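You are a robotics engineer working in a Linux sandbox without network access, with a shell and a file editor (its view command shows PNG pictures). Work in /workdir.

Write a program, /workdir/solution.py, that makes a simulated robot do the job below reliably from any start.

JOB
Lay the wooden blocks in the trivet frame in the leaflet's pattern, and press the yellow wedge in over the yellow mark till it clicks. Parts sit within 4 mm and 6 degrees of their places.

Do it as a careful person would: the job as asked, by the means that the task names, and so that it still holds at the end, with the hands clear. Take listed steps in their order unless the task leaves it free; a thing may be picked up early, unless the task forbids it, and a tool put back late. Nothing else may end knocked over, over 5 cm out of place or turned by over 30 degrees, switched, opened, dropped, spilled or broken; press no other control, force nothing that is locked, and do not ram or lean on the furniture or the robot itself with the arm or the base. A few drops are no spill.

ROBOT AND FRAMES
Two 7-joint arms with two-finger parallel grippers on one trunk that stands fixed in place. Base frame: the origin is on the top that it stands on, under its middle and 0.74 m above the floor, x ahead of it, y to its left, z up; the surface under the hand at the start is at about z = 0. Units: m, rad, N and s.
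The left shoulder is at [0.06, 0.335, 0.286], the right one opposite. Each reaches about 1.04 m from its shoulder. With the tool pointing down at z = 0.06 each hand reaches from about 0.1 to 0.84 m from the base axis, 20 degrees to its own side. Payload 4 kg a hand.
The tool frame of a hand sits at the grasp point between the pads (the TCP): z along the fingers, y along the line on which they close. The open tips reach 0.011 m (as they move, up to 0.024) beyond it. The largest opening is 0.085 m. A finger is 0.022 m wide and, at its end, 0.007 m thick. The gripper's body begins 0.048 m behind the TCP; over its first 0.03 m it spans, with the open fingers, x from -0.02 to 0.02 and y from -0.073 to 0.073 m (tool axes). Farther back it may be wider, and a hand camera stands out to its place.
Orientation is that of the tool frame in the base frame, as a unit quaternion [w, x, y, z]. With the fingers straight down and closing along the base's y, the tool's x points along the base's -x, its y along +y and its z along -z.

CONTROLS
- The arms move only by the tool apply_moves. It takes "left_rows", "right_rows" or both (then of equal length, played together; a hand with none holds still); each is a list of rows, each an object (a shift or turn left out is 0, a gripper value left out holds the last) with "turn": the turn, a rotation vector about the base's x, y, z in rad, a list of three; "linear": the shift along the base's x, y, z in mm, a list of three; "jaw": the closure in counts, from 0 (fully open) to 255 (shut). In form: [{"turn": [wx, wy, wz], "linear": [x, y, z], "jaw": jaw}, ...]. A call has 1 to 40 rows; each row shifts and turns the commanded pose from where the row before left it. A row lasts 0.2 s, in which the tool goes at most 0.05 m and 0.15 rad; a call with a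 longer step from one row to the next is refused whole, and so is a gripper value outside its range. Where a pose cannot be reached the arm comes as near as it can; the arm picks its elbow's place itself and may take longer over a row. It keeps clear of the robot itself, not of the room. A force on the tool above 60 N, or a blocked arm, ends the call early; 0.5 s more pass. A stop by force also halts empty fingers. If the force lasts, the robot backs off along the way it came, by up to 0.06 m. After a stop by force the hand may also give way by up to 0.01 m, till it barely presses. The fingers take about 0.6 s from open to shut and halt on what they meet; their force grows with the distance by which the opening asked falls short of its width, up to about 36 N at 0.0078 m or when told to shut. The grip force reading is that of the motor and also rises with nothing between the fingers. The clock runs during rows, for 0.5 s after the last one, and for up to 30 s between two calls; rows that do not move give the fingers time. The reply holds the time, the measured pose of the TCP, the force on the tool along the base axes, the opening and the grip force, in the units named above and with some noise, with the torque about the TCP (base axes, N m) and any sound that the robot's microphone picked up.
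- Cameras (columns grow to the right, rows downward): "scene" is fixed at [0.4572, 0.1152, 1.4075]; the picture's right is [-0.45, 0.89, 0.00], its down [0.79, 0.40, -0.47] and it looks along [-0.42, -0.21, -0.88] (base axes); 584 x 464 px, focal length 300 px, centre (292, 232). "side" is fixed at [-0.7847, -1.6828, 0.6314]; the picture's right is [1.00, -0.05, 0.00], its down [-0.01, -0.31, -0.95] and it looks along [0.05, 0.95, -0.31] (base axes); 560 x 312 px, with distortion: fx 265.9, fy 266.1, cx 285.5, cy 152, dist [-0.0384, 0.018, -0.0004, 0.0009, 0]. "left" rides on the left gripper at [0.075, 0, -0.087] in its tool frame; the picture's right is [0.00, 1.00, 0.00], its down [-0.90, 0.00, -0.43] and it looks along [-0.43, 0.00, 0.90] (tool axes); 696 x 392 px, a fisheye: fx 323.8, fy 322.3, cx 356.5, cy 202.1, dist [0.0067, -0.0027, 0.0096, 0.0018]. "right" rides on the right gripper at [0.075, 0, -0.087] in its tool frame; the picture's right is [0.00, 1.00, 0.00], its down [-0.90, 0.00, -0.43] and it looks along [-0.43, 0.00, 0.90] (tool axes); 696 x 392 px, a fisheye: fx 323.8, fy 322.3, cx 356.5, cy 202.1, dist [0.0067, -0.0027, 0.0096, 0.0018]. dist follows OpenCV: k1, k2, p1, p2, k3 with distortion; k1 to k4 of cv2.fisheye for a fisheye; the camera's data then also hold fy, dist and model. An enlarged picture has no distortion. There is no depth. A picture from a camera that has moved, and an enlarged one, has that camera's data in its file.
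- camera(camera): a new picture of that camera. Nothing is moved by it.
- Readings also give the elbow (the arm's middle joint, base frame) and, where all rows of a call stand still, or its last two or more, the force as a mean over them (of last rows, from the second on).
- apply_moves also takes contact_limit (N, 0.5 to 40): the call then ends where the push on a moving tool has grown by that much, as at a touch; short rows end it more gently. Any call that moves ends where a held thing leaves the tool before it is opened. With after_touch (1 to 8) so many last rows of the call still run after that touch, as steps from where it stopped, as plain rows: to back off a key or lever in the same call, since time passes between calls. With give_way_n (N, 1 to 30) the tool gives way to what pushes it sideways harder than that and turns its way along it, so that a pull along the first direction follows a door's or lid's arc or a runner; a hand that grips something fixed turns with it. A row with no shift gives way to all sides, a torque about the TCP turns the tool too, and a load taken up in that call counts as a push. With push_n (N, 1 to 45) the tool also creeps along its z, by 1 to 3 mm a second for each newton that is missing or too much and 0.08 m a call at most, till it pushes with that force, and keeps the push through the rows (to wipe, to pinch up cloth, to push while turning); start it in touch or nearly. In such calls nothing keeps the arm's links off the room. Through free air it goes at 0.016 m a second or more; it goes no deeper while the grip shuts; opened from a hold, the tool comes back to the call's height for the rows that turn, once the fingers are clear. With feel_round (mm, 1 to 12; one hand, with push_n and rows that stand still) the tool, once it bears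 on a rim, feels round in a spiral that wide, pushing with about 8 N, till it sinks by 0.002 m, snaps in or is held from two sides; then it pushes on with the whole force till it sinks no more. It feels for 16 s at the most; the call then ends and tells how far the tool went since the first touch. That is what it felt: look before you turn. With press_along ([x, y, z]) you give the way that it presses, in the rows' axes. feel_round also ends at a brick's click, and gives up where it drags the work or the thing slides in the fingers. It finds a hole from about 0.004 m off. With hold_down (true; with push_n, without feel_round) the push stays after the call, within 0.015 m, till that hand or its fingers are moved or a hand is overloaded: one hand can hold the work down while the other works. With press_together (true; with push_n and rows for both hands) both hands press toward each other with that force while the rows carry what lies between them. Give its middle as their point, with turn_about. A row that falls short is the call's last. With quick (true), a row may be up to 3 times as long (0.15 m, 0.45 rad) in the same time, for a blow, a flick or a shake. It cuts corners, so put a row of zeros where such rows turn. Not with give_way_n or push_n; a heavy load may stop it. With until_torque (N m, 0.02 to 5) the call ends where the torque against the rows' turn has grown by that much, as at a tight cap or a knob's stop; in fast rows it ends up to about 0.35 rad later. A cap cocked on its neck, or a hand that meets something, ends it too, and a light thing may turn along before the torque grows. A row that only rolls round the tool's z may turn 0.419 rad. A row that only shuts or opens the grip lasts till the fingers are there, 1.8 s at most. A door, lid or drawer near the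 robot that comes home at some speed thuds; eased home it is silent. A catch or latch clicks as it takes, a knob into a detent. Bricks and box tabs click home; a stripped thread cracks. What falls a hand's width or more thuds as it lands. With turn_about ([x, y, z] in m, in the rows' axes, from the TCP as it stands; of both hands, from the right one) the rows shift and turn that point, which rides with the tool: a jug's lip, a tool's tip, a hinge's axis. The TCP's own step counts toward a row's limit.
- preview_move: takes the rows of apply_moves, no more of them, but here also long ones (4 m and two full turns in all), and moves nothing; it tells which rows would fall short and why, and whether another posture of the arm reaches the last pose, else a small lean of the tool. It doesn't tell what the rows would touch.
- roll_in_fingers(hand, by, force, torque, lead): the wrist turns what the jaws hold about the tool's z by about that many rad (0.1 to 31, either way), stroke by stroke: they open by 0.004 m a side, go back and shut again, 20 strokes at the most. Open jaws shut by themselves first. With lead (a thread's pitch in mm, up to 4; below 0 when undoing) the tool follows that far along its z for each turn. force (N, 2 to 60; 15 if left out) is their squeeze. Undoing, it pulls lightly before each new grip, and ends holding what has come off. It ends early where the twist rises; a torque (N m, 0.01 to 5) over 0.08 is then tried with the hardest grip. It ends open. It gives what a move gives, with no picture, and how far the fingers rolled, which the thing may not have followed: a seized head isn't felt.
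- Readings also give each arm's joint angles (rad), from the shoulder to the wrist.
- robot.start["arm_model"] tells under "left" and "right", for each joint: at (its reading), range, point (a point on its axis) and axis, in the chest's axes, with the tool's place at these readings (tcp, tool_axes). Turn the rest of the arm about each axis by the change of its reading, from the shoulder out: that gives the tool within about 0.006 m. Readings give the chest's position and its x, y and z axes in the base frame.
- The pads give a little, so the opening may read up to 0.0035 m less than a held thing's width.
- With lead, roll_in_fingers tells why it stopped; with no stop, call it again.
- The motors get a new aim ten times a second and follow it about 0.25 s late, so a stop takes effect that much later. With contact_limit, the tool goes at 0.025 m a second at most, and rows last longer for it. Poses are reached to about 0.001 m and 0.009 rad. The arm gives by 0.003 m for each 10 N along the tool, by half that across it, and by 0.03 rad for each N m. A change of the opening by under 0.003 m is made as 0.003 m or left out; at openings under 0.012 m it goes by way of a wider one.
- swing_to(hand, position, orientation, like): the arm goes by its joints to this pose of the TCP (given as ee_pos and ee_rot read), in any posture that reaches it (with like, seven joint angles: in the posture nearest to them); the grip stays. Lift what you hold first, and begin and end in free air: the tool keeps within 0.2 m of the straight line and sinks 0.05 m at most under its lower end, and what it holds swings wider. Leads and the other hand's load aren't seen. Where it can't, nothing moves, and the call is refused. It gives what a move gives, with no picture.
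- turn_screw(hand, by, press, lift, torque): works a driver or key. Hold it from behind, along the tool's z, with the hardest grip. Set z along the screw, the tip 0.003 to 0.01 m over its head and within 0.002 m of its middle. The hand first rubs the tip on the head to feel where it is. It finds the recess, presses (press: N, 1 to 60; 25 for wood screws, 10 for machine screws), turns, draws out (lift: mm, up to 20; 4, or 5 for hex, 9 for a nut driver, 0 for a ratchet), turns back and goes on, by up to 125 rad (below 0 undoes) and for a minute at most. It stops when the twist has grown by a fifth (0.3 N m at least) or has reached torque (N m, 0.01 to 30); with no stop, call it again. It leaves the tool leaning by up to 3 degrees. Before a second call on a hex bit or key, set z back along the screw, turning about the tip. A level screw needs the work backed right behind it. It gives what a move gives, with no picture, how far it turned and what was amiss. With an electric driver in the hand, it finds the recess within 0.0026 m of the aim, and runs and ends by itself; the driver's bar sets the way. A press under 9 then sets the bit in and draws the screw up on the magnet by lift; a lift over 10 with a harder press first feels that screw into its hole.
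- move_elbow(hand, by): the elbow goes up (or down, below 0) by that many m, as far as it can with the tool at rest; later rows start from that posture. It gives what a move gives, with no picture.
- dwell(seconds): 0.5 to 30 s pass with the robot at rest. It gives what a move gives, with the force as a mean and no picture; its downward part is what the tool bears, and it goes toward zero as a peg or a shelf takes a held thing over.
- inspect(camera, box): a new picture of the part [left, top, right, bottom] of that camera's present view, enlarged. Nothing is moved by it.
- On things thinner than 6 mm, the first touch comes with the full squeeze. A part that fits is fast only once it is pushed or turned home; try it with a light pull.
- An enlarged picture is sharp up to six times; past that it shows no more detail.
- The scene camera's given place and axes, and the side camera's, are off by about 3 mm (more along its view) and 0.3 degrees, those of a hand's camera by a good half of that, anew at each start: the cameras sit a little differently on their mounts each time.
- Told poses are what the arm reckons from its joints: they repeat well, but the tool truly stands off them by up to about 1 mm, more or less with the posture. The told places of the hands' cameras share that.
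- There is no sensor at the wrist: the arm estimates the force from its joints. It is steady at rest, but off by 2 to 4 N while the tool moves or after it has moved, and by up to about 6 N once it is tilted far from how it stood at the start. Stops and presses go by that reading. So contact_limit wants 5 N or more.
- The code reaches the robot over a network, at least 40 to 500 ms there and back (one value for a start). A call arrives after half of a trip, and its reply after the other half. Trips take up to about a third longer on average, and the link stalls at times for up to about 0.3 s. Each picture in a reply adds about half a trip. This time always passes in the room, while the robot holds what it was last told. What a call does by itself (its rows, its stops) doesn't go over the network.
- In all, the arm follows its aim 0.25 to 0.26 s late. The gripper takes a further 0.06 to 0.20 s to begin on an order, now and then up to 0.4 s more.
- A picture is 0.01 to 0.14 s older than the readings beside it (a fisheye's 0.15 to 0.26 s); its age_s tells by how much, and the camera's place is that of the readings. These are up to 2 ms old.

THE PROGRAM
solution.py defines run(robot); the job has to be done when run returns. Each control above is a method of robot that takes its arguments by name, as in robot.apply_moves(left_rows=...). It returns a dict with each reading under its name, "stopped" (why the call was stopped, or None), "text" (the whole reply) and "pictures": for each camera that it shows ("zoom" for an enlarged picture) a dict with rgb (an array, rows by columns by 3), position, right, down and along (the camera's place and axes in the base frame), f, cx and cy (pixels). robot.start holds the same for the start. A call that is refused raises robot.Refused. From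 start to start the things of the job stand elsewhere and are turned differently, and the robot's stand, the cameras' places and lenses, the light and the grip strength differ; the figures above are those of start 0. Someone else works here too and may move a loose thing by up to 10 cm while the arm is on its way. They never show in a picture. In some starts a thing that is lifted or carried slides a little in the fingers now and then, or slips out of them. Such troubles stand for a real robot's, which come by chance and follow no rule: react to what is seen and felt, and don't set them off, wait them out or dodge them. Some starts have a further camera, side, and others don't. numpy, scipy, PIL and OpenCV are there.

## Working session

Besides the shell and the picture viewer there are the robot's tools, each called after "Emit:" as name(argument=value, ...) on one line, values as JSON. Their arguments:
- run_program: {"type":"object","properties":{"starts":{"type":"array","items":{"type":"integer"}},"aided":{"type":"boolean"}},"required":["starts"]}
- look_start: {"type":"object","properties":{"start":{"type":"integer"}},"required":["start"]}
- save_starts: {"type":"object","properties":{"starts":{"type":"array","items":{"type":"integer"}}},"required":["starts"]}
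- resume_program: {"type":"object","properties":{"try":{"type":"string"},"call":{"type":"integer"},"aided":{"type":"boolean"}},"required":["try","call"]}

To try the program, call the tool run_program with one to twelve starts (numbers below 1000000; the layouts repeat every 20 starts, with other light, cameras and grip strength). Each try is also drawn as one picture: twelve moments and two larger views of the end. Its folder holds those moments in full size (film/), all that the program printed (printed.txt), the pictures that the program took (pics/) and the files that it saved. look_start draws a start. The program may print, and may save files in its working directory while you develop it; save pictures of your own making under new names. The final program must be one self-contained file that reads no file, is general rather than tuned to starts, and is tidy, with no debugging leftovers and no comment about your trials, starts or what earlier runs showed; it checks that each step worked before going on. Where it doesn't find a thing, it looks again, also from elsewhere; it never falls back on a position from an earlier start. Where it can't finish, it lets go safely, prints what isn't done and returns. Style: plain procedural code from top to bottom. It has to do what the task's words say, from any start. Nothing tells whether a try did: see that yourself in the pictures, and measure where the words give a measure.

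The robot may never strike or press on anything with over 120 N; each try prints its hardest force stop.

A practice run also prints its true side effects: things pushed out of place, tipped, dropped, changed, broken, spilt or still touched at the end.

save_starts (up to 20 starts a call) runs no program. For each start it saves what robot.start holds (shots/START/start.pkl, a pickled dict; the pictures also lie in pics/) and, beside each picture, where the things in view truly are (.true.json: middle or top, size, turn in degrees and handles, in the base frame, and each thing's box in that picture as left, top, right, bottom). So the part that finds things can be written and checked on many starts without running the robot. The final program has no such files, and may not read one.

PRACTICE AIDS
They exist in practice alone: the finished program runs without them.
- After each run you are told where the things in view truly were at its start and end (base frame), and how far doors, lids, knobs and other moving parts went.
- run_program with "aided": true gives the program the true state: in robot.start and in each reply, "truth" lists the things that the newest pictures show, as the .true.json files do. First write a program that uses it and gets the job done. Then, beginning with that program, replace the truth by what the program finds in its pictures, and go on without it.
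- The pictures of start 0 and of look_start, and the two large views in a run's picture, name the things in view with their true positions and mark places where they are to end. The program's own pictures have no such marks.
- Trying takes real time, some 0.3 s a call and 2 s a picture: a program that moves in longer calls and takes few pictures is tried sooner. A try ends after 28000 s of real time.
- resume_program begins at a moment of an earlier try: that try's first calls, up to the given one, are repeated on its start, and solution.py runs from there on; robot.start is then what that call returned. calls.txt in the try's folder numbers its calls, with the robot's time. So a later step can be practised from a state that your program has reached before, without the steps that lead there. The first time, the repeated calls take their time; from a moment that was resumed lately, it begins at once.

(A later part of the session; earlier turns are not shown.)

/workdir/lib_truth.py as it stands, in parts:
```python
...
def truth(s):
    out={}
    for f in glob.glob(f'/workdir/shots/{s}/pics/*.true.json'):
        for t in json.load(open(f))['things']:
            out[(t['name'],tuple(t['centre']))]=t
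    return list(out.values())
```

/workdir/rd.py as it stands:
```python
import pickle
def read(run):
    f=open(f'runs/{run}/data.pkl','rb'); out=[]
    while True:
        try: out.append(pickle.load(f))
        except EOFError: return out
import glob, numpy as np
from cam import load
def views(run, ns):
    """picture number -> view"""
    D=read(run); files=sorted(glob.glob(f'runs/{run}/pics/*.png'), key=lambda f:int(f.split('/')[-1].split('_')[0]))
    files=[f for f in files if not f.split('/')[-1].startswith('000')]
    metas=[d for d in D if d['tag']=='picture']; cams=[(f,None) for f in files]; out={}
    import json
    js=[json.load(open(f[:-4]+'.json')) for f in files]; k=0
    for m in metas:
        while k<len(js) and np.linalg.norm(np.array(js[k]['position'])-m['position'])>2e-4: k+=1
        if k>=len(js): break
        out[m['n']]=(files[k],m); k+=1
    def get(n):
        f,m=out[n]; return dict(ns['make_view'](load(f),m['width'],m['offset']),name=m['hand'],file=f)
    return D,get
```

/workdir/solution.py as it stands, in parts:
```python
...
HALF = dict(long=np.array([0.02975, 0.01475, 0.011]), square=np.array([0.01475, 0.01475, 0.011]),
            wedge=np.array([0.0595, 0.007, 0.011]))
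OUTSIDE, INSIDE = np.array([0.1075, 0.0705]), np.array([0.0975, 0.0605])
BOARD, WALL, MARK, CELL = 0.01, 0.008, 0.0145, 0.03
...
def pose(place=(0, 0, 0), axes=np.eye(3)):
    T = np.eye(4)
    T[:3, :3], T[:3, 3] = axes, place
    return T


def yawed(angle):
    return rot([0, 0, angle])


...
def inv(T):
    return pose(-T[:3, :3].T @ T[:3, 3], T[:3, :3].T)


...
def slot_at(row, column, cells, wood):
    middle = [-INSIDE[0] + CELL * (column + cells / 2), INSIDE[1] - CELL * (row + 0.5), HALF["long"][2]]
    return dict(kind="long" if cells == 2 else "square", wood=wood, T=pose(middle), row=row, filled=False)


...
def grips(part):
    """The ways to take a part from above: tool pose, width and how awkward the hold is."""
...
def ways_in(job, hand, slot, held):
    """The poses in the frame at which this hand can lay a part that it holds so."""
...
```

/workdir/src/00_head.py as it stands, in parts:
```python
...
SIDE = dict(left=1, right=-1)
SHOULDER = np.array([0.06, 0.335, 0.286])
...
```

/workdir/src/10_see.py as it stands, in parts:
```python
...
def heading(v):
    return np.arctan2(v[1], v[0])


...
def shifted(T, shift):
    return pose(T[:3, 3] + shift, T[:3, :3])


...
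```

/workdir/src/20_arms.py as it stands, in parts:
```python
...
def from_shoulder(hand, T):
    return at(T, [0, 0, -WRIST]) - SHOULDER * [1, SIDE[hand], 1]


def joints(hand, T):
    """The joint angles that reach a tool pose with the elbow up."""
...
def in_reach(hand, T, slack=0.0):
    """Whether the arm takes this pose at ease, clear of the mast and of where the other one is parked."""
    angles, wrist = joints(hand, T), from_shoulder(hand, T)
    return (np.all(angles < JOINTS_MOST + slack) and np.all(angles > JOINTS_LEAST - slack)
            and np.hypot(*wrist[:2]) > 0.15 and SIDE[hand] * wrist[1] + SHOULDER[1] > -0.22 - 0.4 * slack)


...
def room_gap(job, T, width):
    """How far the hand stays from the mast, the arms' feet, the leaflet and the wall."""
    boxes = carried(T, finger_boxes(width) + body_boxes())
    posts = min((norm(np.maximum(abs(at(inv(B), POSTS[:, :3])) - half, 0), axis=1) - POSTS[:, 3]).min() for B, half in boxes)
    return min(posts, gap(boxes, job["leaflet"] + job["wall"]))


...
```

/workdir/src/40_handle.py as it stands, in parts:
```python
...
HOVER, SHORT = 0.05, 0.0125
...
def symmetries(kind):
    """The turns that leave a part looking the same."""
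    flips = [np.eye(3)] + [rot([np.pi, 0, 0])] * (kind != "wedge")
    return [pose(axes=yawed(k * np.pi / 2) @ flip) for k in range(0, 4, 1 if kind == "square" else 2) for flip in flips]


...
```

```bash
cd /workdir; cat summ.py; python summ.py 018_start42 | head -60; cat t23.py; cat lib_truth.py
```

```text
import sys,glob,re
for d in sys.argv[1:]:
  for r in sorted(glob.glob(f'runs/{d}*')):
    L=open(r+'/log.txt').read().split('\n'); print('==',r,open(r+'/printed.txt').read().strip().replace('\n',' | ')[-200:])
    for l in L:
        if re.search(r'survey|FAILED|dragged|heard|noroute.(?!left .*0.310 0.460)|left the tool|lost|offer|wedge|out of reach|press .*True|down .*False|push False|sound',l) and 'asked' not in l: print('  ',re.sub(r'stopped in row|the commanded pose.*','',l)[:125])
== runs/018_start42 ng, cherry long, maple square, cherry long, walnut long, maple square, cherry square, walnut long, maple long, cherry square, maple long, cherry long, walnut long, yellow wedge. | filled 0 pictures 53
   50 p11 survey 8 15 [0.232 -0.195 0.018]
from solution import *
from rd import *
import zlib,pickle,time
np.set_printoptions(precision=2,suppress=True,linewidth=150)
for run,clock,end in (('017_start21',900,.62),('017_start39',774,.564),('017_start57',400,.668),('017_start23',477,.72),('017_start23',300,.72)):
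    D=read(run); job=pickle.loads(zlib.decompress(min((d for d in D if d['tag']=='state'),key=lambda d:abs(d['clock']-clock))['state']))
    job['wall']=[span((-1, 1), (end - 0.015, 2), (0, 1)), span((-1, 0.15), (end - 0.09, 2), (0.1, 1))]; job['failures']=[]
    for p in job['parts']:
        if p['T'][0,3]<.2:
            t=time.time(); g=best_grip(job,[p]); print(run,p['kind'],p['T'][:3,3],g and (g['hand'],round(g['cost'],2),g['T'][:3,2]),'%.1f s'%(time.time()-t),end=' ')
            if g:
                j=dict(job,held={g['hand']:dict(p,T=inv(g['T'])@p['T'],width=g['width']),other(g['hand']):None},parts=[q for q in job['parts'] if q is not p],aim={g['hand']:shifted(g['T'],HOVER*UP),other(g['hand']):rest_pose(other(g['hand']))})
                P=next(free_places(j,g['hand']),None); print(P is not None and (P[:3,3],P[2,:3],route(j,g['hand'],j['aim'][g['hand']],shifted(P,HOVER*UP)@inv(j['held'][g['hand']]['T']),g['width']) is not None, route(dict(j,held=dict(left=None,right=None)),g['hand'],rest_pose(g['hand']),backed(g['T'],HOVER),.085) is not None),'%.1f s'%(time.time()-t))
            else: print()
D,get=views('017_start39',globals())
job=dict(held=dict(right=None))
for n in (88,89):
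    v=get(n); E=[d for d in D if d['tag']=='examine' and d['n']==87][0]['T']
    H=inv(get(88)['tool'])@[d for d in D if d['tag']=='held' and d['n']==88][0]['T']; H[:3,3]-=[.0028,0,.0006]; H0=H.copy()
    job['held']['right']=dict(kind='long',T=H,width=.0595); print(see_held(job,'right',v),(job['held']['right']['T']-H0)[:3,3]*1000)
import json,glob
def truth(s):
    out={}
    for f in glob.glob(f'/workdir/shots/{s}/pics/*.true.json'):
        for t in json.load(open(f))['things']:
            out[(t['name'],tuple(t['centre']))]=t
    return list(out.values())
```

```bash
cd /workdir; cat src/10_see.py; cat runs/018_start42/log.txt | head -60; cat runs/018_start42/printed.txt
```

```text
# ---------------------------------------------------------------- geometry

def unit(v):
    return np.asarray(v, float) / norm(v)


def rot(vector):
    return cv2.Rodrigues(np.asarray(vector, float))[0]


def turn_between(a, b):
    return Rotation.from_matrix(b[:3, :3] @ a[:3, :3].T).as_rotvec()


def pose(place=(0, 0, 0), axes=np.eye(3)):
    T = np.eye(4)
    T[:3, :3], T[:3, 3] = axes, place
    return T


def yawed(angle):
    return rot([0, 0, angle])


def heading(v):
    return np.arctan2(v[1], v[0])


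def wrap(angle, period=2 * np.pi):
    return (angle + period / 2) % period - period / 2


def inv(T):
    return pose(-T[:3, :3].T @ T[:3, 3], T[:3, :3].T)


def at(T, points):
    return np.asarray(points, float) @ T[:3, :3].T + T[:3, 3]


def shifted(T, shift):
    return pose(T[:3, 3] + shift, T[:3, :3])


def span(x, y, z):
    """A box, as its pose and half size, from its range along each axis."""
    ranges = np.array([x, y, z])
    return pose(ranges.mean(1)), abs(ranges[:, 1] - ranges[:, 0]) / 2


def carried(T, boxes, margin=0.0):
    return [(T @ B, half + margin) for B, half in boxes]


def gap(first, second):
    """The least gap between two lists of boxes, below zero where they overlap."""
    if not first or not second:
        return 1.0
    i, j = np.indices((len(first), len(second))).reshape(2, -1)
    (A, a), (B, b) = [[np.array(column)[k] for column in zip(*boxes)] for boxes, k in ((first, i), (second, j))]
    u, v = A[:, :3, :3].transpose(0, 2, 1), B[:, :3, :3].transpose(0, 2, 1)
    axes = np.concatenate([u, v, np.cross(u[:, :, None], v[:, None]).reshape(-1, 9, 3) + 1e-9], 1)
    axes /= norm(axes, axis=2, keepdims=True)
    apart = abs(axes @ (A - B)[:, :3, 3:]) - abs(axes @ A[:, :3, :3]) @ a[..., None] - abs(axes @ B[:, :3, :3]) @ b[..., None]
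    return apart.max(1).min()


def fingertip(width):
    """How far the tips reach beyond the TCP at this opening."""
    return np.sqrt(0.05715 ** 2 - (width / 2 - 0.005) ** 2) - 0.0323


def finger_boxes(width):
    tip, pad = fingertip(width), width / 2
    return [span((-x, x), (s * inner, s * outer), (tip - back, tip - front)) for s in (-1, 1)
            for x, inner, outer, front, back in ((0.011, pad, pad + FINGER, 0, 0.007),
                                                 (0.0135, pad, pad + 0.0135, 0.007, 0.04),
                                                 (0.02, 0.003 + 0.3 * width, 0.062 + 0.14 * width, 0.038, 0.09))]


def body_boxes():
    """The gripper's body with the wrist, the camera and the housing above it."""
    return [span((-0.057, 0.04), (-0.016, 0.016), (-0.125, -0.075)), span((-0.038, 0.038), (-0.04, 0.04), (-0.35, -0.075)),
            span((0.04, 0.105), (-0.016, 0.016), (-0.125, -0.077)), span((0, 0.088), (-0.052, 0.052), (-0.165, -0.128))]


def outline(edges, spacing, chamfer=0.0):
    """Points along edges, each given by its two ends and the normals of its two faces."""
    rows = []
    for a, b, n1, n2 in edges:
        a, b = np.array(a, float), np.array(b, float)
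        count = max(int(norm(b - a) / spacing), 2)
        for s in np.linspace(0, 1, count + 2)[1:-1]:
            rows.append([*(a + s * (b - a)), *unit(b - a), *n1, *n2])
    rows = np.array(rows)
    return dict(points=rows[:, :3], along=rows[:, 3:6], n1=rows[:, 6:9], n2=rows[:, 9:], chamfer=chamfer)


def prism(length, section):
    """The edges of a bar along x with this convex, anticlockwise (y, z) section."""
    h, n = length / 2, len(section)
    sides = np.roll(section, -1, 0) - section
    normals = [unit([0, dz, -dy]) for dy, dz in sides]
    edges = [([-h, *section[i]], [h, *section[i]], normals[i - 1], normals[i]) for i in range(n)]
    return edges + [([s * h, *section[i]], [s * h, *section[(i + 1) % n]], normals[i], [s, 0, 0])
                    for i in range(n) for s in (-1, 1)]


def box_edges(half):
    return prism(2 * half[0], np.array([[-1, -1], [1, -1], [1, 1], [-1, 1]]) * half[1:])


# ---------------------------------------------------------------- pictures

def make_view(picture, width, offset):
    """A hand camera's picture, with the tool's pose and the camera's corrected place."""
    axes = np.array([picture["right"], picture["down"], picture["along"]]).T
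    tool = pose(picture["position"], axes) @ inv(CAMERA)
    return dict(picture, axes=axes, tool=tool, eye=at(tool, CAMERA[:3, 3] + offset),
                image=cv2.GaussianBlur(picture["rgb"].astype(np.float32), (0, 0), 0.7),
                hand=carried(tool, finger_boxes(width), 0.0012))


def project(view, points):
    x, y, z = np.moveaxis((points - view["eye"]) @ view["axes"], -1, 0)
    if view.get("model") == "fisheye":
        r = np.hypot(x, y) + 1e-12
        angle = np.minimum(np.arctan2(r, z), 1.4)
        scale = angle * np.polyval([*view["dist"][::-1], 1], angle ** 2) / r
    else:
        scale = 1 / np.maximum(z, 1e-3)
    return np.stack([view["cx"] + view["f"] * scale * x,
                     view["cy"] + view.get("fy", view["f"]) * scale * y], -1) - 0.5


def sample(view, pixels):
    grid = pixels.reshape(len(pixels), -1, 2).astype(np.float32)
    colours = cv2.remap(view["image"], grid, None, cv2.INTER_LINEAR, borderMode=cv2.BORDER_REPLICATE)
    return colours.reshape(*pixels.shape[:-1], 3)


def in_sight(view, points, boxes=()):
    """Which points lie in the picture and behind neither the fingers nor one of the boxes."""
    rows, columns = view["image"].shape[:2]
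    pixels = project(view, points)
    seen = (pixels > 4).all(-1) & (pixels < [columns - 5, rows - 5]).all(-1)
    if view.get("model") == "fisheye":
        seen &= np.hypot(*np.moveaxis(pixels - [view["cx"], view["cy"]], -1, 0)) < 0.47 * columns
    for T, half in [*view["hand"], *boxes]:
        eye = (view["eye"] - T[:3, 3]) @ T[:3, :3]
        ray = (points - view["eye"]) @ T[:3, :3] + 1e-12
        a, b = (-half - eye) / ray, (half - eye) / ray
        enter, leave = np.minimum(a, b).max(-1), np.maximum(a, b).min(-1)
        seen &= ~((enter < leave) & (enter < 1) & (leave > 0))
    return seen


def visible_edges(view, shape, T, boxes):
    """The shape's edge points that this view shows, their directions and which of them are on its rim."""
    to_eye = at(inv(T), view["eye"]) - shape["points"]
    n1, n2 = shape["n1"], shape["n2"]
    f1, f2 = (n1 * to_eye).sum(1), (n2 * to_eye).sum(1)
    rim = (f1 > 0) != (f2 > 0)
    share = np.where(rim, (f1 > 0) == (f1 + f2 > 0), 0.5)[:, None]
    points = at(T, shape["points"] - shape["chamfer"] * (share * n1 + (1 - share) * n2))
    keep = ((f1 > 0) | (f2 > 0)) & in_sight(view, points, boxes)
    return points[keep], shape["along"][keep] @ T[:3, :3].T, rim[keep]


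def find_edges(view, points, along, reach):
    """Across each edge point, the offset (m) to the best step in colour, and that step's strength."""
    pixels = project(view, points)
    slope = np.stack([project(view, points + e) - pixels for e in 1e-4 * np.eye(3)], -1) / 1e-4
    tangent = np.einsum("nij,nj->ni", slope, along)
    tangent /= norm(tangent, axis=1, keepdims=True) + 1e-9
    normal = tangent[:, ::-1] * [-1, 1]
    pull = np.einsum("ni,nij->nj", normal, slope)
    scale = norm(pull, axis=1)
    reach = np.maximum(reach * scale, 1.5)
    steps = np.arange(-int(reach.max()) - 3, int(reach.max()) + 4)
    spots = (pixels[:, None, None] + steps[:, None, None] * normal[:, None, None]
             + np.array([-1.5, 0, 1.5])[:, None] * tangent[:, None, None])
    colours = sample(view, spots).mean(2)
    strength = (norm(colours[:, 2:] - colours[:, :-2], axis=2)
                / np.sqrt(colours[:, 1:-1].mean(2) + 25))
    before, here, after = strength[:, :-2], strength[:, 1:-1], strength[:, 2:]
    steps = steps[2:-2]
    rating = here * ((here >= before) & (here >= after)) * np.exp(-(steps / reach[:, None]) ** 2)
    best = np.arange(len(points)), rating.argmax(1)
    bend = np.maximum(2 * here[best] - before[best] - after[best], 1e-6)
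    offset = steps[best[1]] + np.clip((after[best] - before[best]) / (2 * bend), -0.5, 0.5)
    return offset / scale, here[best] * (rating[best] > 0), pull / scale[:, None], scale


def fit(views, shape, T, reaches, sigma, boxes=(), A=np.eye(3)):
    """Moves the shape's pose onto the edges in the views.

    sigma tells how far the pose may lie off its first guess: three shifts along and three turns about the axes A.
    Returns the pose and the share of the outline that the views bear out.
    """
    guess, stiffness = T, np.diag(1 / np.square(sigma))
    for reach in reaches:
        rows = []
        for view in views:
            points, along, rim = visible_edges(view, shape, T, boxes)
            if len(points):
                offset, strength, pull, scale = find_edges(view, points, along, reach)
                rows.append(np.column_stack([pull @ A, np.cross(points - T[:3, 3], pull) @ A, offset, strength, scale, rim]))
        if sum(len(r) for r in rows) < 12:
            return T, 0.0
        rows = np.vstack(rows)
        J, (offset, strength, scale, rim) = rows[:, :6], rows[:, 6:].T
        noise = np.hypot(0.0004, 0.7 / scale)
        trust = strength ** 2 / (strength ** 2 + FAINT ** 2) * np.where(rim, 1, 0.4)
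        off, step = np.r_[(T - guess)[:3, 3] @ A, turn_between(guess, T) @ A], np.zeros(6)
        for _ in range(4):
            weight = trust / noise ** 2 / (1 + ((offset - J @ step) / np.maximum(noise, reach / 3)) ** 2) ** 2
            step = np.linalg.solve(J.T @ (J * weight[:, None]) + stiffness, J.T @ (weight * offset) - stiffness @ off)
        T = pose(T[:3, 3] + A @ step[:3], rot(A @ step[3:]) @ T[:3, :3])
    borne = trust * np.exp(-((offset - J @ step) / (1.5 * noise)) ** 2)
    return T, borne.sum() / np.where(rim, 1, 0.4).sum()


def camera_offset(view, width):
    """How far the camera sits off its given place, told by where it sees the fingers' edges."""
    edges, x, pad = [], [1, 0, 0], width / 2
    for s in (-1, 1):
        edges += [([face, s * (pad + y), back], [face, s * (pad + y), front], x, x) for face, y, back, front in
                  ((0.011, 0.00184, -0.02, 0.004), (0.011, 0.00706, -0.02, -0.003), (-0.011, 0.00035, -0.018, 0.002))]
        edges += [([0.011, s * (pad + 0.0025), z], [0.011, s * (pad + 0.0065), z], x, x) for z in (-0.0262, 0.0082)]
    shape, view = outline(edges, 0.001), dict(view, hand=[])
    T, _ = max((fit([view], shape, view["tool"] @ pose(guess), [0.0015, 0.001, 0.001, 0.0005], [0.03] * 3 + [1e-6] * 3)
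                for guess in itertools.product((-0.002, 0, 0.002), repeat=3)), key=lambda result: result[1])
    return -at(inv(view["tool"]), T[:3, 3])


10 p1 end 0.564
50 p11 survey 8 15 [0.232 -0.195 0.018]
50 p11 state 0 50.00
50 p11 plan right long walnut 3.51 False [0.000 0.000 -1.000]
72 p13 examine long walnut right [0.338 -0.457 0.020] [0.000 -0.000 1.000] 0.879 [-1.2 -0.9 0.2]
72 p13 colour [0.147 0.048 -0.573] [3.8 2.6 1.2]
78 p13 grip 0.0295 [-0.318 0.229 -0.479]
94 p14 slid -0.00379 [-0.693 0.026 0.395] -0.564
94 p14 held 0.955 [-0.386 0.020 0.056] [-0.010 -0.375 0.024]
100 p14 aside [0.360 -0.099 0.019]
102 p14 state 0 101.50
102 p14 plan right long walnut 3.02 False [-0.001 -0.001 -1.000]
109 p16 examine long walnut right [0.361 -0.098 0.020] [-0.000 0.000 1.000] 0.868 [0.6 1.1 1.6]
109 p16 colour [0.183 0.074 -0.720] [4.1 2.6 1.0]
115 p16 grip 0.0295 [0.145 0.100 0.076]
127 p17 slid 0.0101 [-1.1 0.0 0.7] -0.401
127 p17 held 0.939 [-0.772 0.017 0.298] [-0.018 -0.177 0.051]
133 p17 aside [0.360 -0.099 0.019]
134 p17 state 0 134.10
134 p17 plan right long walnut 3.02 False [0.003 -0.003 -1.000]
142 p19 examine long walnut right [0.361 -0.098 0.020] [-0.000 -0.000 1.000] 0.844 [0.5 0.6 1.5]
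142 p19 colour [0.181 0.073 -0.655] [3.9 2.5 1.1]
148 p19 grip 0.0295 [0.270 0.813 -0.223]
162 p20 slid 0.0102 [-0.989 0.019 0.762] -0.615
162 p20 held 0.941 [-0.736 0.005 0.452] [-0.010 -0.421 0.029]
166 p20 reply right stopped in row 5 (right hand): the force on the tool changed by as much as was asked; the  []
168 p20 aside [0.360 -0.099 0.020]
169 p20 state 0 169.20
169 p20 plan right long walnut 3.02 False [0.004 -0.000 -1.000]
177 p22 examine long walnut right [0.361 -0.098 0.020] [-0.000 -0.000 1.000] 0.854 [0.382 0.936 0.494]
177 p22 colour [0.185 0.078 -0.760] [4.2 2.7 0.9]
184 p22 grip 0.0295 [-0.396 -0.868 -0.258]
198 p23 slid 0.00854 [-1.1 0.0 0.6] -0.562
198 p23 held 0.925 [-0.860 0.014 0.265] [-0.039 -0.438 0.022]
202 p23 reply right stopped in row 5 (right hand): the force on the tool changed by as much as was asked; the  []
204 p23 aside [0.360 -0.100 0.020]
205 p23 state 0 205.00
205 p23 plan right long walnut 3.02 False [-0.001 0.001 -1.000]
212 p25 examine long walnut right [0.360 -0.099 0.020] [-0.000 0.000 1.000] 0.889 [0.182 0.584 0.276]
212 p25 colour [0.186 0.077 -0.715] [4.1 2.6 1.0]
218 p25 grip 0.0299 [-0.759 -0.807 0.827]
230 p26 slid 0.00709 [-1.3 -0.0 0.6] -0.562
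230 p26 held 0.953 [-1.0 -0.0 0.2] [0.010 -0.377 -0.098]
236 p26 aside [0.360 -0.100 0.019]
237 p26 state 0 237.00
237 p26 plan right long walnut 3.02 False [-0.001 0.001 -1.000]
244 p28 examine long walnut right [0.360 -0.100 0.020] [-0.000 -0.000 1.000] 0.907 [0.638 0.317 0.794]
244 p28 colour [0.193 0.077 -0.708] [4.1 2.6 1.0]
250 p28 grip 0.0299 [-0.965 -0.408 0.376]
261 p29 slid -0.0158 [-0.591 0.182 0.376] -0.632
261 p29 held 0.926 [-0.250 0.162 0.035] [-0.058 -0.471 0.226]
267 p29 aside [0.359 -0.100 0.020]
268 p29 state 0 268.30
268 p29 plan right long walnut 3.02 False [-0.002 -0.001 -1.000]
276 p31 examine long walnut right [0.360 -0.100 0.020] [-0.000 -0.000 1.000] 0.906 [0.206 0.319 0.055]
276 p31 colour [0.188 0.078 -0.741] [4.2 2.7 0.9]
282 p31 grip 0.0295 [-0.593 -0.562 0.351]
294 p32 slid -0.00783 [-0.894 0.033 0.288] -0.825
294 p32 held 0.935 [-0.644 0.025 -0.015] [-0.038 -0.669 0.029]
300 p32 aside [0.360 -0.100 0.019]
Not finished: the walnut long could not be put in its place. Still to be laid: walnut long, maple long, cherry long, maple square, cherry long, walnut long, maple square, cherry square, walnut long, maple long, cherry square, maple long, cherry long, walnut long, yellow wedge.
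filled 0 pictures 53
```

```bash
cd /workdir; ls shots | wc -l; ls shots | tr '\n' ' '; python - <<'E'
from lib_truth import truth
for t in truth(2): print(t)
E
```

```text
20
0 1 10 11 12 13 14 15 16 17 18 19 2 3 4 5 6 7 8 9 {'name': 'trivet frame', 'centre': [0.231, -0.196, 0.019], 'size': [0.215, 0.141, 0.017], 'yaw': 114.0, 'tilt': 0, 'foot_top_z': [0.01, 0.027], 'box': [56, -124, 261, 74]}
{'name': 'long walnut block', 'centre': [0.338, -0.457, 0.021], 'size': [0.06, 0.03, 0.022], 'yaw': 79.0, 'tilt': 0, 'foot_top_z': [0.01, 0.032], 'box': [21, 59, 60, 97]}
{'name': 'long maple block', 'centre': [0.415, -0.25, 0.021], 'size': [0.06, 0.03, 0.022], 'yaw': -170.0, 'tilt': 0, 'foot_top_z': [0.01, 0.032], 'box': [108, 81, 151, 132]}
{'name': 'long cherry block', 'centre': [0.449, -0.39, 0.021], 'size': [0.06, 0.03, 0.022], 'yaw': -161.0, 'tilt': 0, 'foot_top_z': [0.01, 0.032], 'box': [56, 113, 93, 160]}
{'name': 'square maple block', 'centre': [0.258, 0.311, 0.021], 'size': [0.03, 0.03, 0.022], 'yaw': 85.0, 'tilt': 0, 'foot_top_z': [0.01, 0.032], 'box': [516, -33, 557, 3]}
{'name': 'long cherry block', 'centre': [0.396, 0.216, 0.021], 'size': [0.06, 0.03, 0.022], 'yaw': 135.0, 'tilt': 0, 'foot_top_z': [0.01, 0.032], 'box': [438, 51, 495, 104]}
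{'name': 'long walnut block', 'centre': [0.48, -0.093, 0.021], 'size': [0.06, 0.03, 0.022], 'yaw': -49.0, 'tilt': 0, 'foot_top_z': [0.01, 0.032], 'box': [205, 118, 253, 166]}
{'name': 'square maple block', 'centre': [0.153, -0.383, 0.011], 'size': [0.03, 0.03, 0.022], 'yaw': 155.0, 'tilt': 0, 'foot_top_z': [0.0, 0.022], 'box': [41, -63, 84, -14]}
{'name': 'square cherry block', 'centre': [0.301, 0.046, 0.021], 'size': [0.03, 0.03, 0.022], 'yaw': -47.0, 'tilt': 0, 'foot_top_z': [0.01, 0.032], 'box': [309, -20, 347, 16]}
{'name': 'long walnut block', 'centre': [0.137, 0.167, 0.011], 'size': [0.06, 0.03, 0.022], 'yaw': -84.0, 'tilt': 0, 'foot_top_z': [0.0, 0.022], 'box': [400, -129, 459, -94]}
{'name': 'long maple block', 'centre': [0.341, -0.372, 0.021], 'size': [0.06, 0.03, 0.022], 'yaw': 124.0, 'tilt': 0, 'foot_top_z': [0.01, 0.032], 'box': [51, 47, 90, 95]}
{'name': 'square cherry block', 'centre': [0.298, 0.212, 0.021], 'size': [0.03, 0.03, 0.022], 'yaw': -94.0, 'tilt': 0, 'foot_top_z': [0.01, 0.032], 'box': [448, -14, 485, 18]}
{'name': 'long maple block', 'centre': [0.398, 0.033, 0.021], 'size': [0.06, 0.03, 0.022], 'yaw': 53.0, 'tilt': 0, 'foot_top_z': [0.01, 0.032], 'box': [290, 51, 346, 100]}
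{'name': 'long cherry block', 'centre': [0.394, 0.115, 0.021], 'size': [0.06, 0.03, 0.022], 'yaw': -122.0, 'tilt': 0, 'foot_top_z': [0.01, 0.032], 'box': [359, 49, 416, 95]}
{'name': 'long walnut block', 'centre': [0.207, -0.373, 0.021], 'size': [0.06, 0.03, 0.022], 'yaw': -81.0, 'tilt': 0, 'foot_top_z': [0.01, 0.032], 'box': [37, -36, 90, 16]}
{'name': 'locking wedge', 'centre': [0.419, -0.078, 0.021], 'size': [0.014, 0.119, 0.022], 'yaw': 0.0, 'tilt': 0, 'foot_top_z': [0.01, 0.032], 'box': [188, 87, 280, 107]}
```

```bash
cd /workdir; cat > t25.py <<'E'
# for every layout and slot: which hand can lay it, with what margin; also perturbed frames
from solution import *
from lib_truth import truth
import sys
np.set_printoptions(precision=2,suppress=True,linewidth=170)
def slots():
    out=[]
    for r,row in enumerate(('WMC','mCWm','cWMc','MCW')):
        c=0
        for ch in row:
            n=2 if ch.isupper() else 1
            out.append(slot_at(r,c,n,ch)); c+=n
    return out+[dict(kind="wedge", wood="yellow", row=None, filled=False,T=pose([INSIDE[0] - MARK / 2, 0, HALF["wedge"][2]], yawed(np.pi / 2)))]
def mk(frame):
    return dict(frame=frame,leaflet=[],wall=[],slots=slots(),parts=[])
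def can(job,hand,slot):
    part=dict(kind=slot['kind'],T=pose([.3,0,.021]))
    for T,w,a in grips(part):
        if a>0: break
        if ways_in(job,hand,slot,inv(T)@part['T']): return True
    return False
if __name__=='__main__':
  for s in range(20):
    f=[t for t in truth(s) if 'frame' in t['name']][0]
    job=mk(pose([*f['centre'][:2],.018],yawed(np.radians(f['yaw']))))
    print(s,f['centre'],f['yaw'],' '.join(('L' if can(job,'left',sl) else '-')+('R' if can(job,'right',sl) else '-') for sl in job['slots']))
E
python t25.py
```

```text
0 [0.267, -0.024, 0.017] -7.0 LR LR LR LR LR LR LR LR LR LR LR LR LR LR LR
1 [0.266, -0.014, 0.017] 2.0 LR LR LR LR LR LR LR LR LR LR LR LR LR LR LR
2 [0.231, -0.196, 0.019] 114.0 -- -- L- -- -- L- L- -- -- L- LR -R LR LR LR
3 [0.285, 0.07, 0.019] -90.0 LR LR LR LR LR LR LR LR LR LR LR LR LR LR LR
4 [0.285, 0.07, 0.019] -90.0 LR LR LR LR LR LR LR LR LR LR LR LR LR LR LR
5 [0.285, -0.13, 0.019] -90.0 LR LR -R LR LR LR -R LR LR LR -- LR L- -- -R
6 [0.28, 0.131, 0.019] -88.0 LR LR LR LR LR LR LR -R LR LR LR -R LR LR LR
7 [0.285, -0.03, 0.019] -90.0 LR LR LR LR LR LR LR LR LR LR LR LR LR LR LR
8 [0.26, -0.058, 0.019] -70.0 LR LR LR LR LR LR LR LR LR LR LR LR LR LR LR
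9 [0.265, 0.03, 0.017] 178.0 LR LR LR LR LR LR LR LR LR LR LR LR LR LR LR
10 [0.285, -0.03, 0.019] -90.0 LR LR LR LR LR LR LR LR LR LR LR LR LR LR LR
11 [0.285, -0.03, 0.019] -90.0 LR LR LR LR LR LR LR LR LR LR LR LR LR LR LR
12 [0.266, 0.067, 0.019] -64.0 LR LR LR LR LR LR LR LR LR LR LR LR LR LR LR
13 [0.264, -0.075, 0.019] -132.0 LR LR L- LR LR LR L- LR LR LR L- LR LR L- LR
14 [0.285, -0.08, 0.019] -90.0 LR LR LR LR LR LR LR LR LR LR LR LR LR L- LR
15 [0.216, -0.002, 0.017] 1.0 LR LR LR LR LR LR LR LR LR LR LR LR LR LR LR
16 [0.285, -0.03, 0.019] -90.0 LR LR LR LR LR LR LR LR LR LR LR LR LR LR LR
17 [0.235, 0.02, 0.019] -90.0 LR LR LR LR LR LR LR LR LR LR LR LR LR LR LR
18 [0.266, 0.045, 0.019] -90.0 LR LR LR LR LR LR LR LR LR LR LR LR LR LR LR
19 [0.285, -0.08, 0.019] -90.0 LR LR LR LR LR LR LR LR LR LR LR LR LR L- LR
```

```bash
cd /workdir; cat > t26.py <<'E'
from t25 import *
def why(job,hand,slot):
    part=dict(kind=slot['kind'],T=pose([.3,0,.021]))
    seen=set()
    for T0,w,a in grips(part):
        if a>0: break
        held=inv(T0)@part['T']
        for S in symmetries(slot["kind"]):
            T = slot["T"] @ S @ inv(held)
            half = HALF[slot["kind"]]
            reach, wide = (0, 0.02) if slot["kind"] == "wedge" else (half[0] + 2 * SHORT, 2 * half[0] + 0.006)
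            stops = [(job["frame"] @ shifted(T, shift), width) for shift, width in (([0, 0, 0], wide), ([SHORT, 0, HOVER], wide), ([reach, 0, 0], 0))]
            if T[2, 2] < -0.98 and abs(T[0, 1]) > 0.98:
                k=round(heading(stops[0][0][:3,0]),1)
                if k in seen: continue
                seen.add(k)
                print(' ',hand,k,stops[0][0][:2,3])
                for P,w in stops:
                    wr=from_shoulder(hand,P)
                    print('      ',in_reach(hand,P),joints(hand,P),'r %.3f cross %.3f gap %.3f'%(np.hypot(*wr[:2]),SIDE[hand]*wr[1]+SHOULDER[1],room_gap(job,P,w)))
for s,ks in ((2,(0,1,3,4,7,8)),(5,(10,13))):
    f=[t for t in truth(s) if 'frame' in t['name']][0]
    job=mk(pose([*f['centre'][:2],.018],yawed(np.radians(f['yaw']))))
    for k in ks:
        print(s,k)
        for h in SIDE: why(job,h,job['slots'][k])
E
python t26.py
```

```text
2 0
  left -2.7 [ 0.22 -0.28]
       False [1.32 1.01 0.   1.07 0.   1.07 1.4 ] r 0.631 cross -0.276 gap 0.013
       False [1.32 0.92 0.   1.09 0.   1.13 1.4 ] r 0.619 cross -0.265 gap 0.013
       False [1.34 0.89 0.   1.33 0.   0.92 1.39] r 0.577 cross -0.226 gap 0.018
  left 0.4 [ 0.22 -0.28]
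       False [ 1.32  1.01  0.    1.07  0.    1.07 -1.74] r 0.631 cross -0.276 gap 0.061
       False [ 1.32  0.92  0.    1.09  0.    1.13 -1.74] r 0.619 cross -0.265 gap 0.061
       False [ 1.34  0.89  0.    1.33  0.    0.92 -1.75] r 0.577 cross -0.226 gap 0.064
  right -2.7 [ 0.22 -0.28]
       False [ 0.36  0.4   0.    2.73 -0.    0.01 -3.08] r 0.168 cross 0.276 gap 0.013
       False [ 0.43  0.13  0.    2.65 -0.    0.36  3.13] r 0.167 cross 0.265 gap 0.013
       False [ 0.68  0.4   0.    2.71 -0.    0.03  2.88] r 0.173 cross 0.226 gap 0.018
  right 0.4 [ 0.22 -0.28]
       False [ 0.36  0.4   0.    2.73 -0.    0.01  0.06] r 0.168 cross 0.276 gap 0.061
       False [ 0.43  0.13  0.    2.65 -0.    0.36 -0.01] r 0.167 cross 0.265 gap 0.061
       False [ 0.68  0.4   0.    2.71 -0.    0.03 -0.26] r 0.173 cross 0.226 gap 0.064
2 1
  left -2.7 [ 0.19 -0.22]
       False [1.34 0.88 0.   1.36 0.   0.9  1.39] r 0.572 cross -0.221 gap 0.021
       True [1.34 0.79 0.   1.37 0.   0.98 1.38] r 0.560 cross -0.210 gap 0.027
       True [1.36 0.79 0.   1.58 0.   0.78 1.37] r 0.518 cross -0.171 gap 0.045
  left 0.4 [ 0.19 -0.22]
       False [ 1.34  0.88  0.    1.36  0.    0.9  -1.76] r 0.572 cross -0.221 gap 0.065
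       True [ 1.34  0.79  0.    1.37  0.    0.98 -1.76] r 0.560 cross -0.210 gap 0.069
       True [ 1.36  0.79  0.    1.58  0.    0.78 -1.78] r 0.518 cross -0.171 gap 0.091
  right -2.7 [ 0.19 -0.22]
       False [ 0.71  0.4   0.    2.71 -0.    0.03  2.85] r 0.175 cross 0.221 gap 0.021
       False [ 0.78  0.15  0.    2.62 -0.    0.37  2.78] r 0.179 cross 0.210 gap 0.027
       False [ 0.98  0.41  0.    2.64 -0.    0.1   2.58] r 0.197 cross 0.171 gap 0.045
  right 0.4 [ 0.19 -0.22]
       False [ 0.71  0.4   0.    2.71 -0.    0.03 -0.29] r 0.175 cross 0.221 gap 0.065
       False [ 0.78  0.15  0.    2.62 -0.    0.37 -0.36] r 0.179 cross 0.210 gap 0.069
       False [ 0.98  0.41  0.    2.64 -0.    0.1  -0.56] r 0.197 cross 0.171 gap 0.091
2 3
  left -2.7 [ 0.25 -0.28]
       False [1.27 1.03 0.   1.   0.   1.11 1.45] r 0.642 cross -0.278 gap 0.044
       False [1.27 0.94 0.   1.03 0.   1.18 1.45] r 0.629 cross -0.266 gap 0.043
       False [1.28 0.94 0.   1.21 0.   0.99 1.45] r 0.602 cross -0.241 gap 0.043
  left 0.4 [ 0.25 -0.28]
       False [ 1.27  1.03  0.    1.    0.    1.11 -1.69] r 0.642 cross -0.278 gap 0.092
       False [ 1.27  0.94  0.    1.03  0.    1.18 -1.69] r 0.629 cross -0.266 gap 0.091
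       False [ 1.28  0.94  0.    1.21  0.    0.99 -1.7 ] r 0.602 cross -0.241 gap 0.091
  right -2.7 [ 0.25 -0.28]
       False [ 0.29  0.39  0.    2.63 -0.    0.13 -3.02] r 0.199 cross 0.278 gap 0.044
       False [ 0.36  0.17  0.    2.56 -0.    0.42 -3.08] r 0.198 cross 0.266 gap 0.043
       False [ 0.49  0.39  0.    2.63 -0.    0.13  3.07] r 0.198 cross 0.241 gap 0.043
  right 0.4 [ 0.25 -0.28]
       False [ 0.29  0.39  0.    2.63 -0.    0.13  0.13] r 0.199 cross 0.278 gap 0.092
       False [ 0.36  0.17  0.    2.56 -0.    0.42  0.06] r 0.198 cross 0.266 gap 0.091
       False [ 0.49  0.39  0.    2.63 -0.    0.13 -0.07] r 0.198 cross 0.241 gap 0.091
2 4
  left -2.7 [ 0.23 -0.24]
       False [1.28 0.93 0.   1.24 0.   0.97 1.44] r 0.597 cross -0.237 gap 0.043
       False [1.28 0.84 0.   1.26 0.   1.04 1.44] r 0.585 cross -0.225 gap 0.044
       True [1.29 0.83 0.   1.48 0.   0.83 1.43] r 0.543 cross -0.187 gap 0.059
  left 0.4 [ 0.23 -0.24]
       False [ 1.28  0.93  0.    1.24  0.    0.97 -1.7 ] r 0.597 cross -0.237 gap 0.091
       False [ 1.28  0.84  0.    1.26  0.    1.04 -1.7 ] r 0.585 cross -0.225 gap 0.092
       True [ 1.29  0.83  0.    1.48  0.    0.83 -1.71] r 0.543 cross -0.187 gap 0.102
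  right -2.7 [ 0.23 -0.24]
       False [ 0.52  0.41  0.    2.63 -0.    0.1   3.04] r 0.198 cross 0.237 gap 0.043
       False [ 0.58  0.19  0.    2.56 -0.    0.39  2.98] r 0.200 cross 0.225 gap 0.044
       False [ 0.78  0.42  0.    2.6  -0.    0.13  2.78] r 0.211 cross 0.187 gap 0.059
  right 0.4 [ 0.23 -0.24]
       False [ 0.52  0.41  0.    2.63 -0.    0.1  -0.1 ] r 0.198 cross 0.237 gap 0.091
       False [ 0.58  0.19  0.    2.56 -0.    0.39 -0.16] r 0.200 cross 0.225 gap 0.092
       False [ 0.78  0.42  0.    2.6  -0.    0.13 -0.36] r 0.211 cross 0.187 gap 0.102
2 7
  left -2.7 [ 0.28 -0.27]
       False [1.22 1.02 0.   1.02 0.   1.1  1.5 ] r 0.639 cross -0.265 gap 0.074
       False [1.22 0.93 0.   1.05 0.   1.17 1.5 ] r 0.626 cross -0.254 gap 0.073
       False [1.23 0.93 0.   1.23 0.   0.99 1.5 ] r 0.599 cross -0.229 gap 0.073
  left 0.4 [ 0.28 -0.27]
       False [ 1.22  1.02  0.    1.02  0.    1.1  -1.64] r 0.639 cross -0.265 gap 0.121
       False [ 1.22  0.93  0.    1.05  0.    1.17 -1.64] r 0.626 cross -0.254 gap 0.121
       False [ 1.23  0.93  0.    1.23  0.    0.99 -1.65] r 0.599 cross -0.229 gap 0.121
  right -2.7 [ 0.28 -0.27]
       False [ 0.31  0.41  0.    2.54 -0.    0.2  -3.03] r 0.229 cross 0.265 gap 0.074
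       False [ 0.36  0.22  0.    2.47 -0.    0.45 -3.09] r 0.228 cross 0.254 gap 0.073
       False [ 0.48  0.41  0.    2.54 -0.    0.2   3.08] r 0.228 cross 0.229 gap 0.073
  right 0.4 [ 0.28 -0.27]
       False [ 0.31  0.41  0.    2.54 -0.    0.2   0.11] r 0.229 cross 0.265 gap 0.121
       True [ 0.36  0.22  0.    2.47 -0.    0.45  0.06] r 0.228 cross 0.254 gap 0.121
       False [ 0.48  0.41  0.    2.54 -0.    0.2  -0.06] r 0.228 cross 0.229 gap 0.121
2 8
  left -2.7 [ 0.26 -0.22]
       False [1.23 0.93 0.   1.25 0.   0.96 1.49] r 0.594 cross -0.224 gap 0.073
       True [1.23 0.83 0.   1.27 0.   1.04 1.49] r 0.581 cross -0.213 gap 0.074
       True [1.24 0.82 0.   1.49 0.   0.83 1.49] r 0.539 cross -0.174 gap 0.085
  left 0.4 [ 0.26 -0.22]
       False [ 1.23  0.93  0.    1.25  0.    0.96 -1.65] r 0.594 cross -0.224 gap 0.121
       True [ 1.23  0.83  0.    1.27  0.    1.04 -1.65] r 0.581 cross -0.213 gap 0.122
       True [ 1.24  0.82  0.    1.49  0.    0.83 -1.65] r 0.539 cross -0.174 gap 0.130
  right -2.7 [ 0.26 -0.22]
       False [ 0.51  0.43  0.    2.54 -0.    0.17  3.05] r 0.228 cross 0.224 gap 0.073
       False [ 0.56  0.24  0.    2.48 -0.    0.43  3.  ] r 0.230 cross 0.213 gap 0.074
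       False [ 0.74  0.44  0.    2.51 -0.    0.2   2.82] r 0.239 cross 0.174 gap 0.085
  right 0.4 [ 0.26 -0.22]
       False [ 0.51  0.43  0.    2.54 -0.    0.17 -0.09] r 0.228 cross 0.224 gap 0.121
       True [ 0.56  0.24  0.    2.48 -0.    0.43 -0.14] r 0.230 cross 0.213 gap 0.122
       False [ 0.74  0.44  0.    2.51 -0.    0.2  -0.32] r 0.239 cross 0.174 gap 0.130
5 10
  left 0.0 [ 0.27 -0.2 ]
       True [ 1.19  0.88  0.    1.35  0.    0.92 -1.19] r 0.573 cross -0.197 gap 0.146
       True [ 1.2   0.83  0.    1.26  0.    1.05 -1.2 ] r 0.584 cross -0.210 gap 0.139
       False [ 1.22  0.95  0.    1.17  0.    1.01 -1.22] r 0.610 cross -0.237 gap 0.125
  left 3.1 [ 0.27 -0.2 ]
       True [1.19 0.88 0.   1.35 0.   0.92 1.95] r 0.573 cross -0.197 gap 0.100
       True [1.2  0.83 0.   1.26 0.   1.05 1.94] r 0.584 cross -0.210 gap 0.093
       False [1.22 0.95 0.   1.17 0.   1.01 1.92] r 0.610 cross -0.237 gap 0.082
  left -3.1 [ 0.27 -0.2 ]
       True [1.19 0.88 0.   1.35 0.   0.92 1.95] r 0.573 cross -0.197 gap 0.100
       True [1.2  0.83 0.   1.26 0.   1.05 1.94] r 0.584 cross -0.210 gap 0.093
       False [1.22 0.95 0.   1.17 0.   1.01 1.92] r 0.610 cross -0.237 gap 0.082
  right 0.0 [ 0.27 -0.2 ]
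       True [ 0.58  0.43  0.    2.47 -0.    0.25 -0.58] r 0.251 cross 0.197 gap 0.146
       True [ 0.54  0.25  0.    2.43 -0.    0.47 -0.54] r 0.245 cross 0.210 gap 0.139
       False [ 0.43  0.41  0.    2.53 -0.    0.2  -0.43] r 0.232 cross 0.237 gap 0.125
  right 3.1 [ 0.27 -0.2 ]
       True [ 0.58  0.43  0.    2.47 -0.    0.25  2.56] r 0.251 cross 0.197 gap 0.100
       True [ 0.54  0.25  0.    2.43 -0.    0.47  2.61] r 0.245 cross 0.210 gap 0.093
       False [ 0.43  0.41  0.    2.53 -0.    0.2   2.71] r 0.232 cross 0.237 gap 0.082
  right -3.1 [ 0.27 -0.2 ]
       True [ 0.58  0.43  0.    2.47 -0.    0.25  2.56] r 0.251 cross 0.197 gap 0.100
       True [ 0.54  0.25  0.    2.43 -0.    0.47  2.61] r 0.245 cross 0.210 gap 0.093
       False [ 0.43  0.41  0.    2.53 -0.    0.2   2.71] r 0.232 cross 0.237 gap 0.082
5 13
  left 0.0 [ 0.24 -0.18]
       True [ 1.24  0.84  0.    1.46  0.    0.85 -1.24] r 0.548 cross -0.183 gap 0.131
       True [ 1.24  0.79  0.    1.37  0.    0.98 -1.24] r 0.560 cross -0.195 gap 0.124
       False [ 1.27  0.94  0.    1.23  0.    0.98 -1.27] r 0.600 cross -0.237 gap 0.098
  left 3.1 [ 0.24 -0.18]
       True [1.24 0.84 0.   1.46 0.   0.85 1.91] r 0.548 cross -0.183 gap 0.086
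       True [1.24 0.79 0.   1.37 0.   0.98 1.9 ] r 0.560 cross -0.195 gap 0.078
       False [1.27 0.94 0.   1.23 0.   0.98 1.88] r 0.600 cross -0.237 gap 0.054
  left -3.1 [ 0.24 -0.18]
       True [1.24 0.84 0.   1.46 0.   0.85 1.91] r 0.548 cross -0.183 gap 0.086
       True [1.24 0.79 0.   1.37 0.   0.98 1.9 ] r 0.560 cross -0.195 gap 0.078
       False [1.27 0.94 0.   1.23 0.   0.98 1.88] r 0.600 cross -0.237 gap 0.054
  right 0.0 [ 0.24 -0.18]
       False [ 0.7   0.43  0.    2.52 -0.    0.19 -0.7 ] r 0.236 cross 0.182 gap 0.131
       True [ 0.66  0.24  0.    2.48 -0.    0.43 -0.66] r 0.228 cross 0.195 gap 0.124
       False [ 0.5   0.41  0.    2.61 -0.    0.12 -0.5 ] r 0.205 cross 0.237 gap 0.098
  right 3.1 [ 0.24 -0.18]
       False [ 0.7   0.43  0.    2.52 -0.    0.19  2.44] r 0.236 cross 0.182 gap 0.086
       True [ 0.66  0.24  0.    2.48 -0.    0.43  2.48] r 0.228 cross 0.195 gap 0.078
       False [ 0.5   0.41  0.    2.61 -0.    0.12  2.65] r 0.205 cross 0.237 gap 0.054
  right -3.1 [ 0.24 -0.18]
       False [ 0.7   0.43  0.    2.52 -0.    0.19  2.44] r 0.236 cross 0.182 gap 0.086
       True [ 0.66  0.24  0.    2.48 -0.    0.43  2.48] r 0.228 cross 0.195 gap 0.078
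       False [ 0.5   0.41  0.    2.61 -0.    0.12  2.65] r 0.205 cross 0.237 gap 0.054
```

```bash
cd /workdir; grep -H "out of reach" runs/01[5678]_start*/log.txt | cut -c1-330 | head -50; diff src_bak_016/20_arms.py src/20_arms.py | head -80
```

```text
runs/016_start35/log.txt:866 p133 reply right None ['right hand out of reach, approached as far as the arm can: row 3 (row 3: the arm would meet the other arm; short by 0.009 m and 0.0 rad)']
44,46c44,47
<     angles = joints(hand, T)
<     return (np.all(abs(angles) < np.array([1.9, 1.6, 1, 2.44, 1.7, 1.9, 2.7]) + slack) and angles[3] > 0.55 - slack
<             and np.hypot(*from_shoulder(hand, T)[:2]) > 0.15)
---
>     """Whether the arm takes this pose at ease, clear of the mast and of where the other one is parked."""
>     angles, wrist = joints(hand, T), from_shoulder(hand, T)
>     return (np.all(angles < JOINTS_MOST + slack) and np.all(angles > JOINTS_LEAST - slack)
>             and np.hypot(*wrist[:2]) > 0.15 and SIDE[hand] * wrist[1] + SHOULDER[1] > -0.22 - 0.4 * slack)
65,68c66,70
< def room_gap(job, hand, T, width):
<     """How far the hand stays from the mast, the arms' feet, the leaflet and the sides of the work space."""
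<     boxes = [(pose([x, y, 0], yawed(heading(T[:2, 3] - [x, y]))), np.array([radius, radius, height])) for x, y, radius, height in POSTS]
<     return gap(carried(T, finger_boxes(width) + body_boxes()), boxes + job["leaflet"] + job["bounds"])
---
> def room_gap(job, T, width):
>     """How far the hand stays from the mast, the arms' feet, the leaflet and the wall."""
>     boxes = carried(T, finger_boxes(width) + body_boxes())
>     posts = min((norm(np.maximum(abs(at(inv(B), POSTS[:, :3])) - half, 0), axis=1) - POSTS[:, 3]).min() for B, half in boxes)
>     return min(posts, gap(boxes, job["leaflet"] + job["wall"]))
74c76
<     board = [span((-1, 1), (-1, 1), (-1, 0.01))]
---
>     board = [span((-1, 1), (-1, 1), (-1, BOARD))]
79c81
<                gap(fingers + body, rest) - 0.008, room_gap(job, hand, T, width) - 0.012)
---
>                gap(fingers + body, rest) - 0.008, room_gap(job, T, width) - 0.012)
101a104
>     debug_drop(job, hand, rows, path, pace)  # DEBUG
137,138c140,141
<     best, best_room = None, -0.004
<     for arch, long_way in itertools.product(ARCHES, (0, 1)):
---
>     best, best_room = None, min(clearance(job, hand, start, width), 0) - 0.004
>     for arch, long_way in itertools.product(ARCHES, (0, 1, -1)):
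204c207
<     """Brings both arms into a known posture and measures where their cameras sit."""
---
>     """Brings both arms into a known posture and measures where their cameras sit and where the wall is."""
212c215,220
<         job["offset"][hand] = camera_offset(look(job, hand), opening(job, hand))
---
>         view = look(job, hand)
>         job["offset"][hand] = camera_offset(view, opening(job, hand))
>         if hand == "left":
>             end = table_end(view)
>             debug("end", end)  # DEBUG
>             job["wall"] = [span((-1, 1), (end - 0.015, 2), (0, 1)), span((-1, 0.15), (end - 0.09, 2), (0.1, 1))]
```

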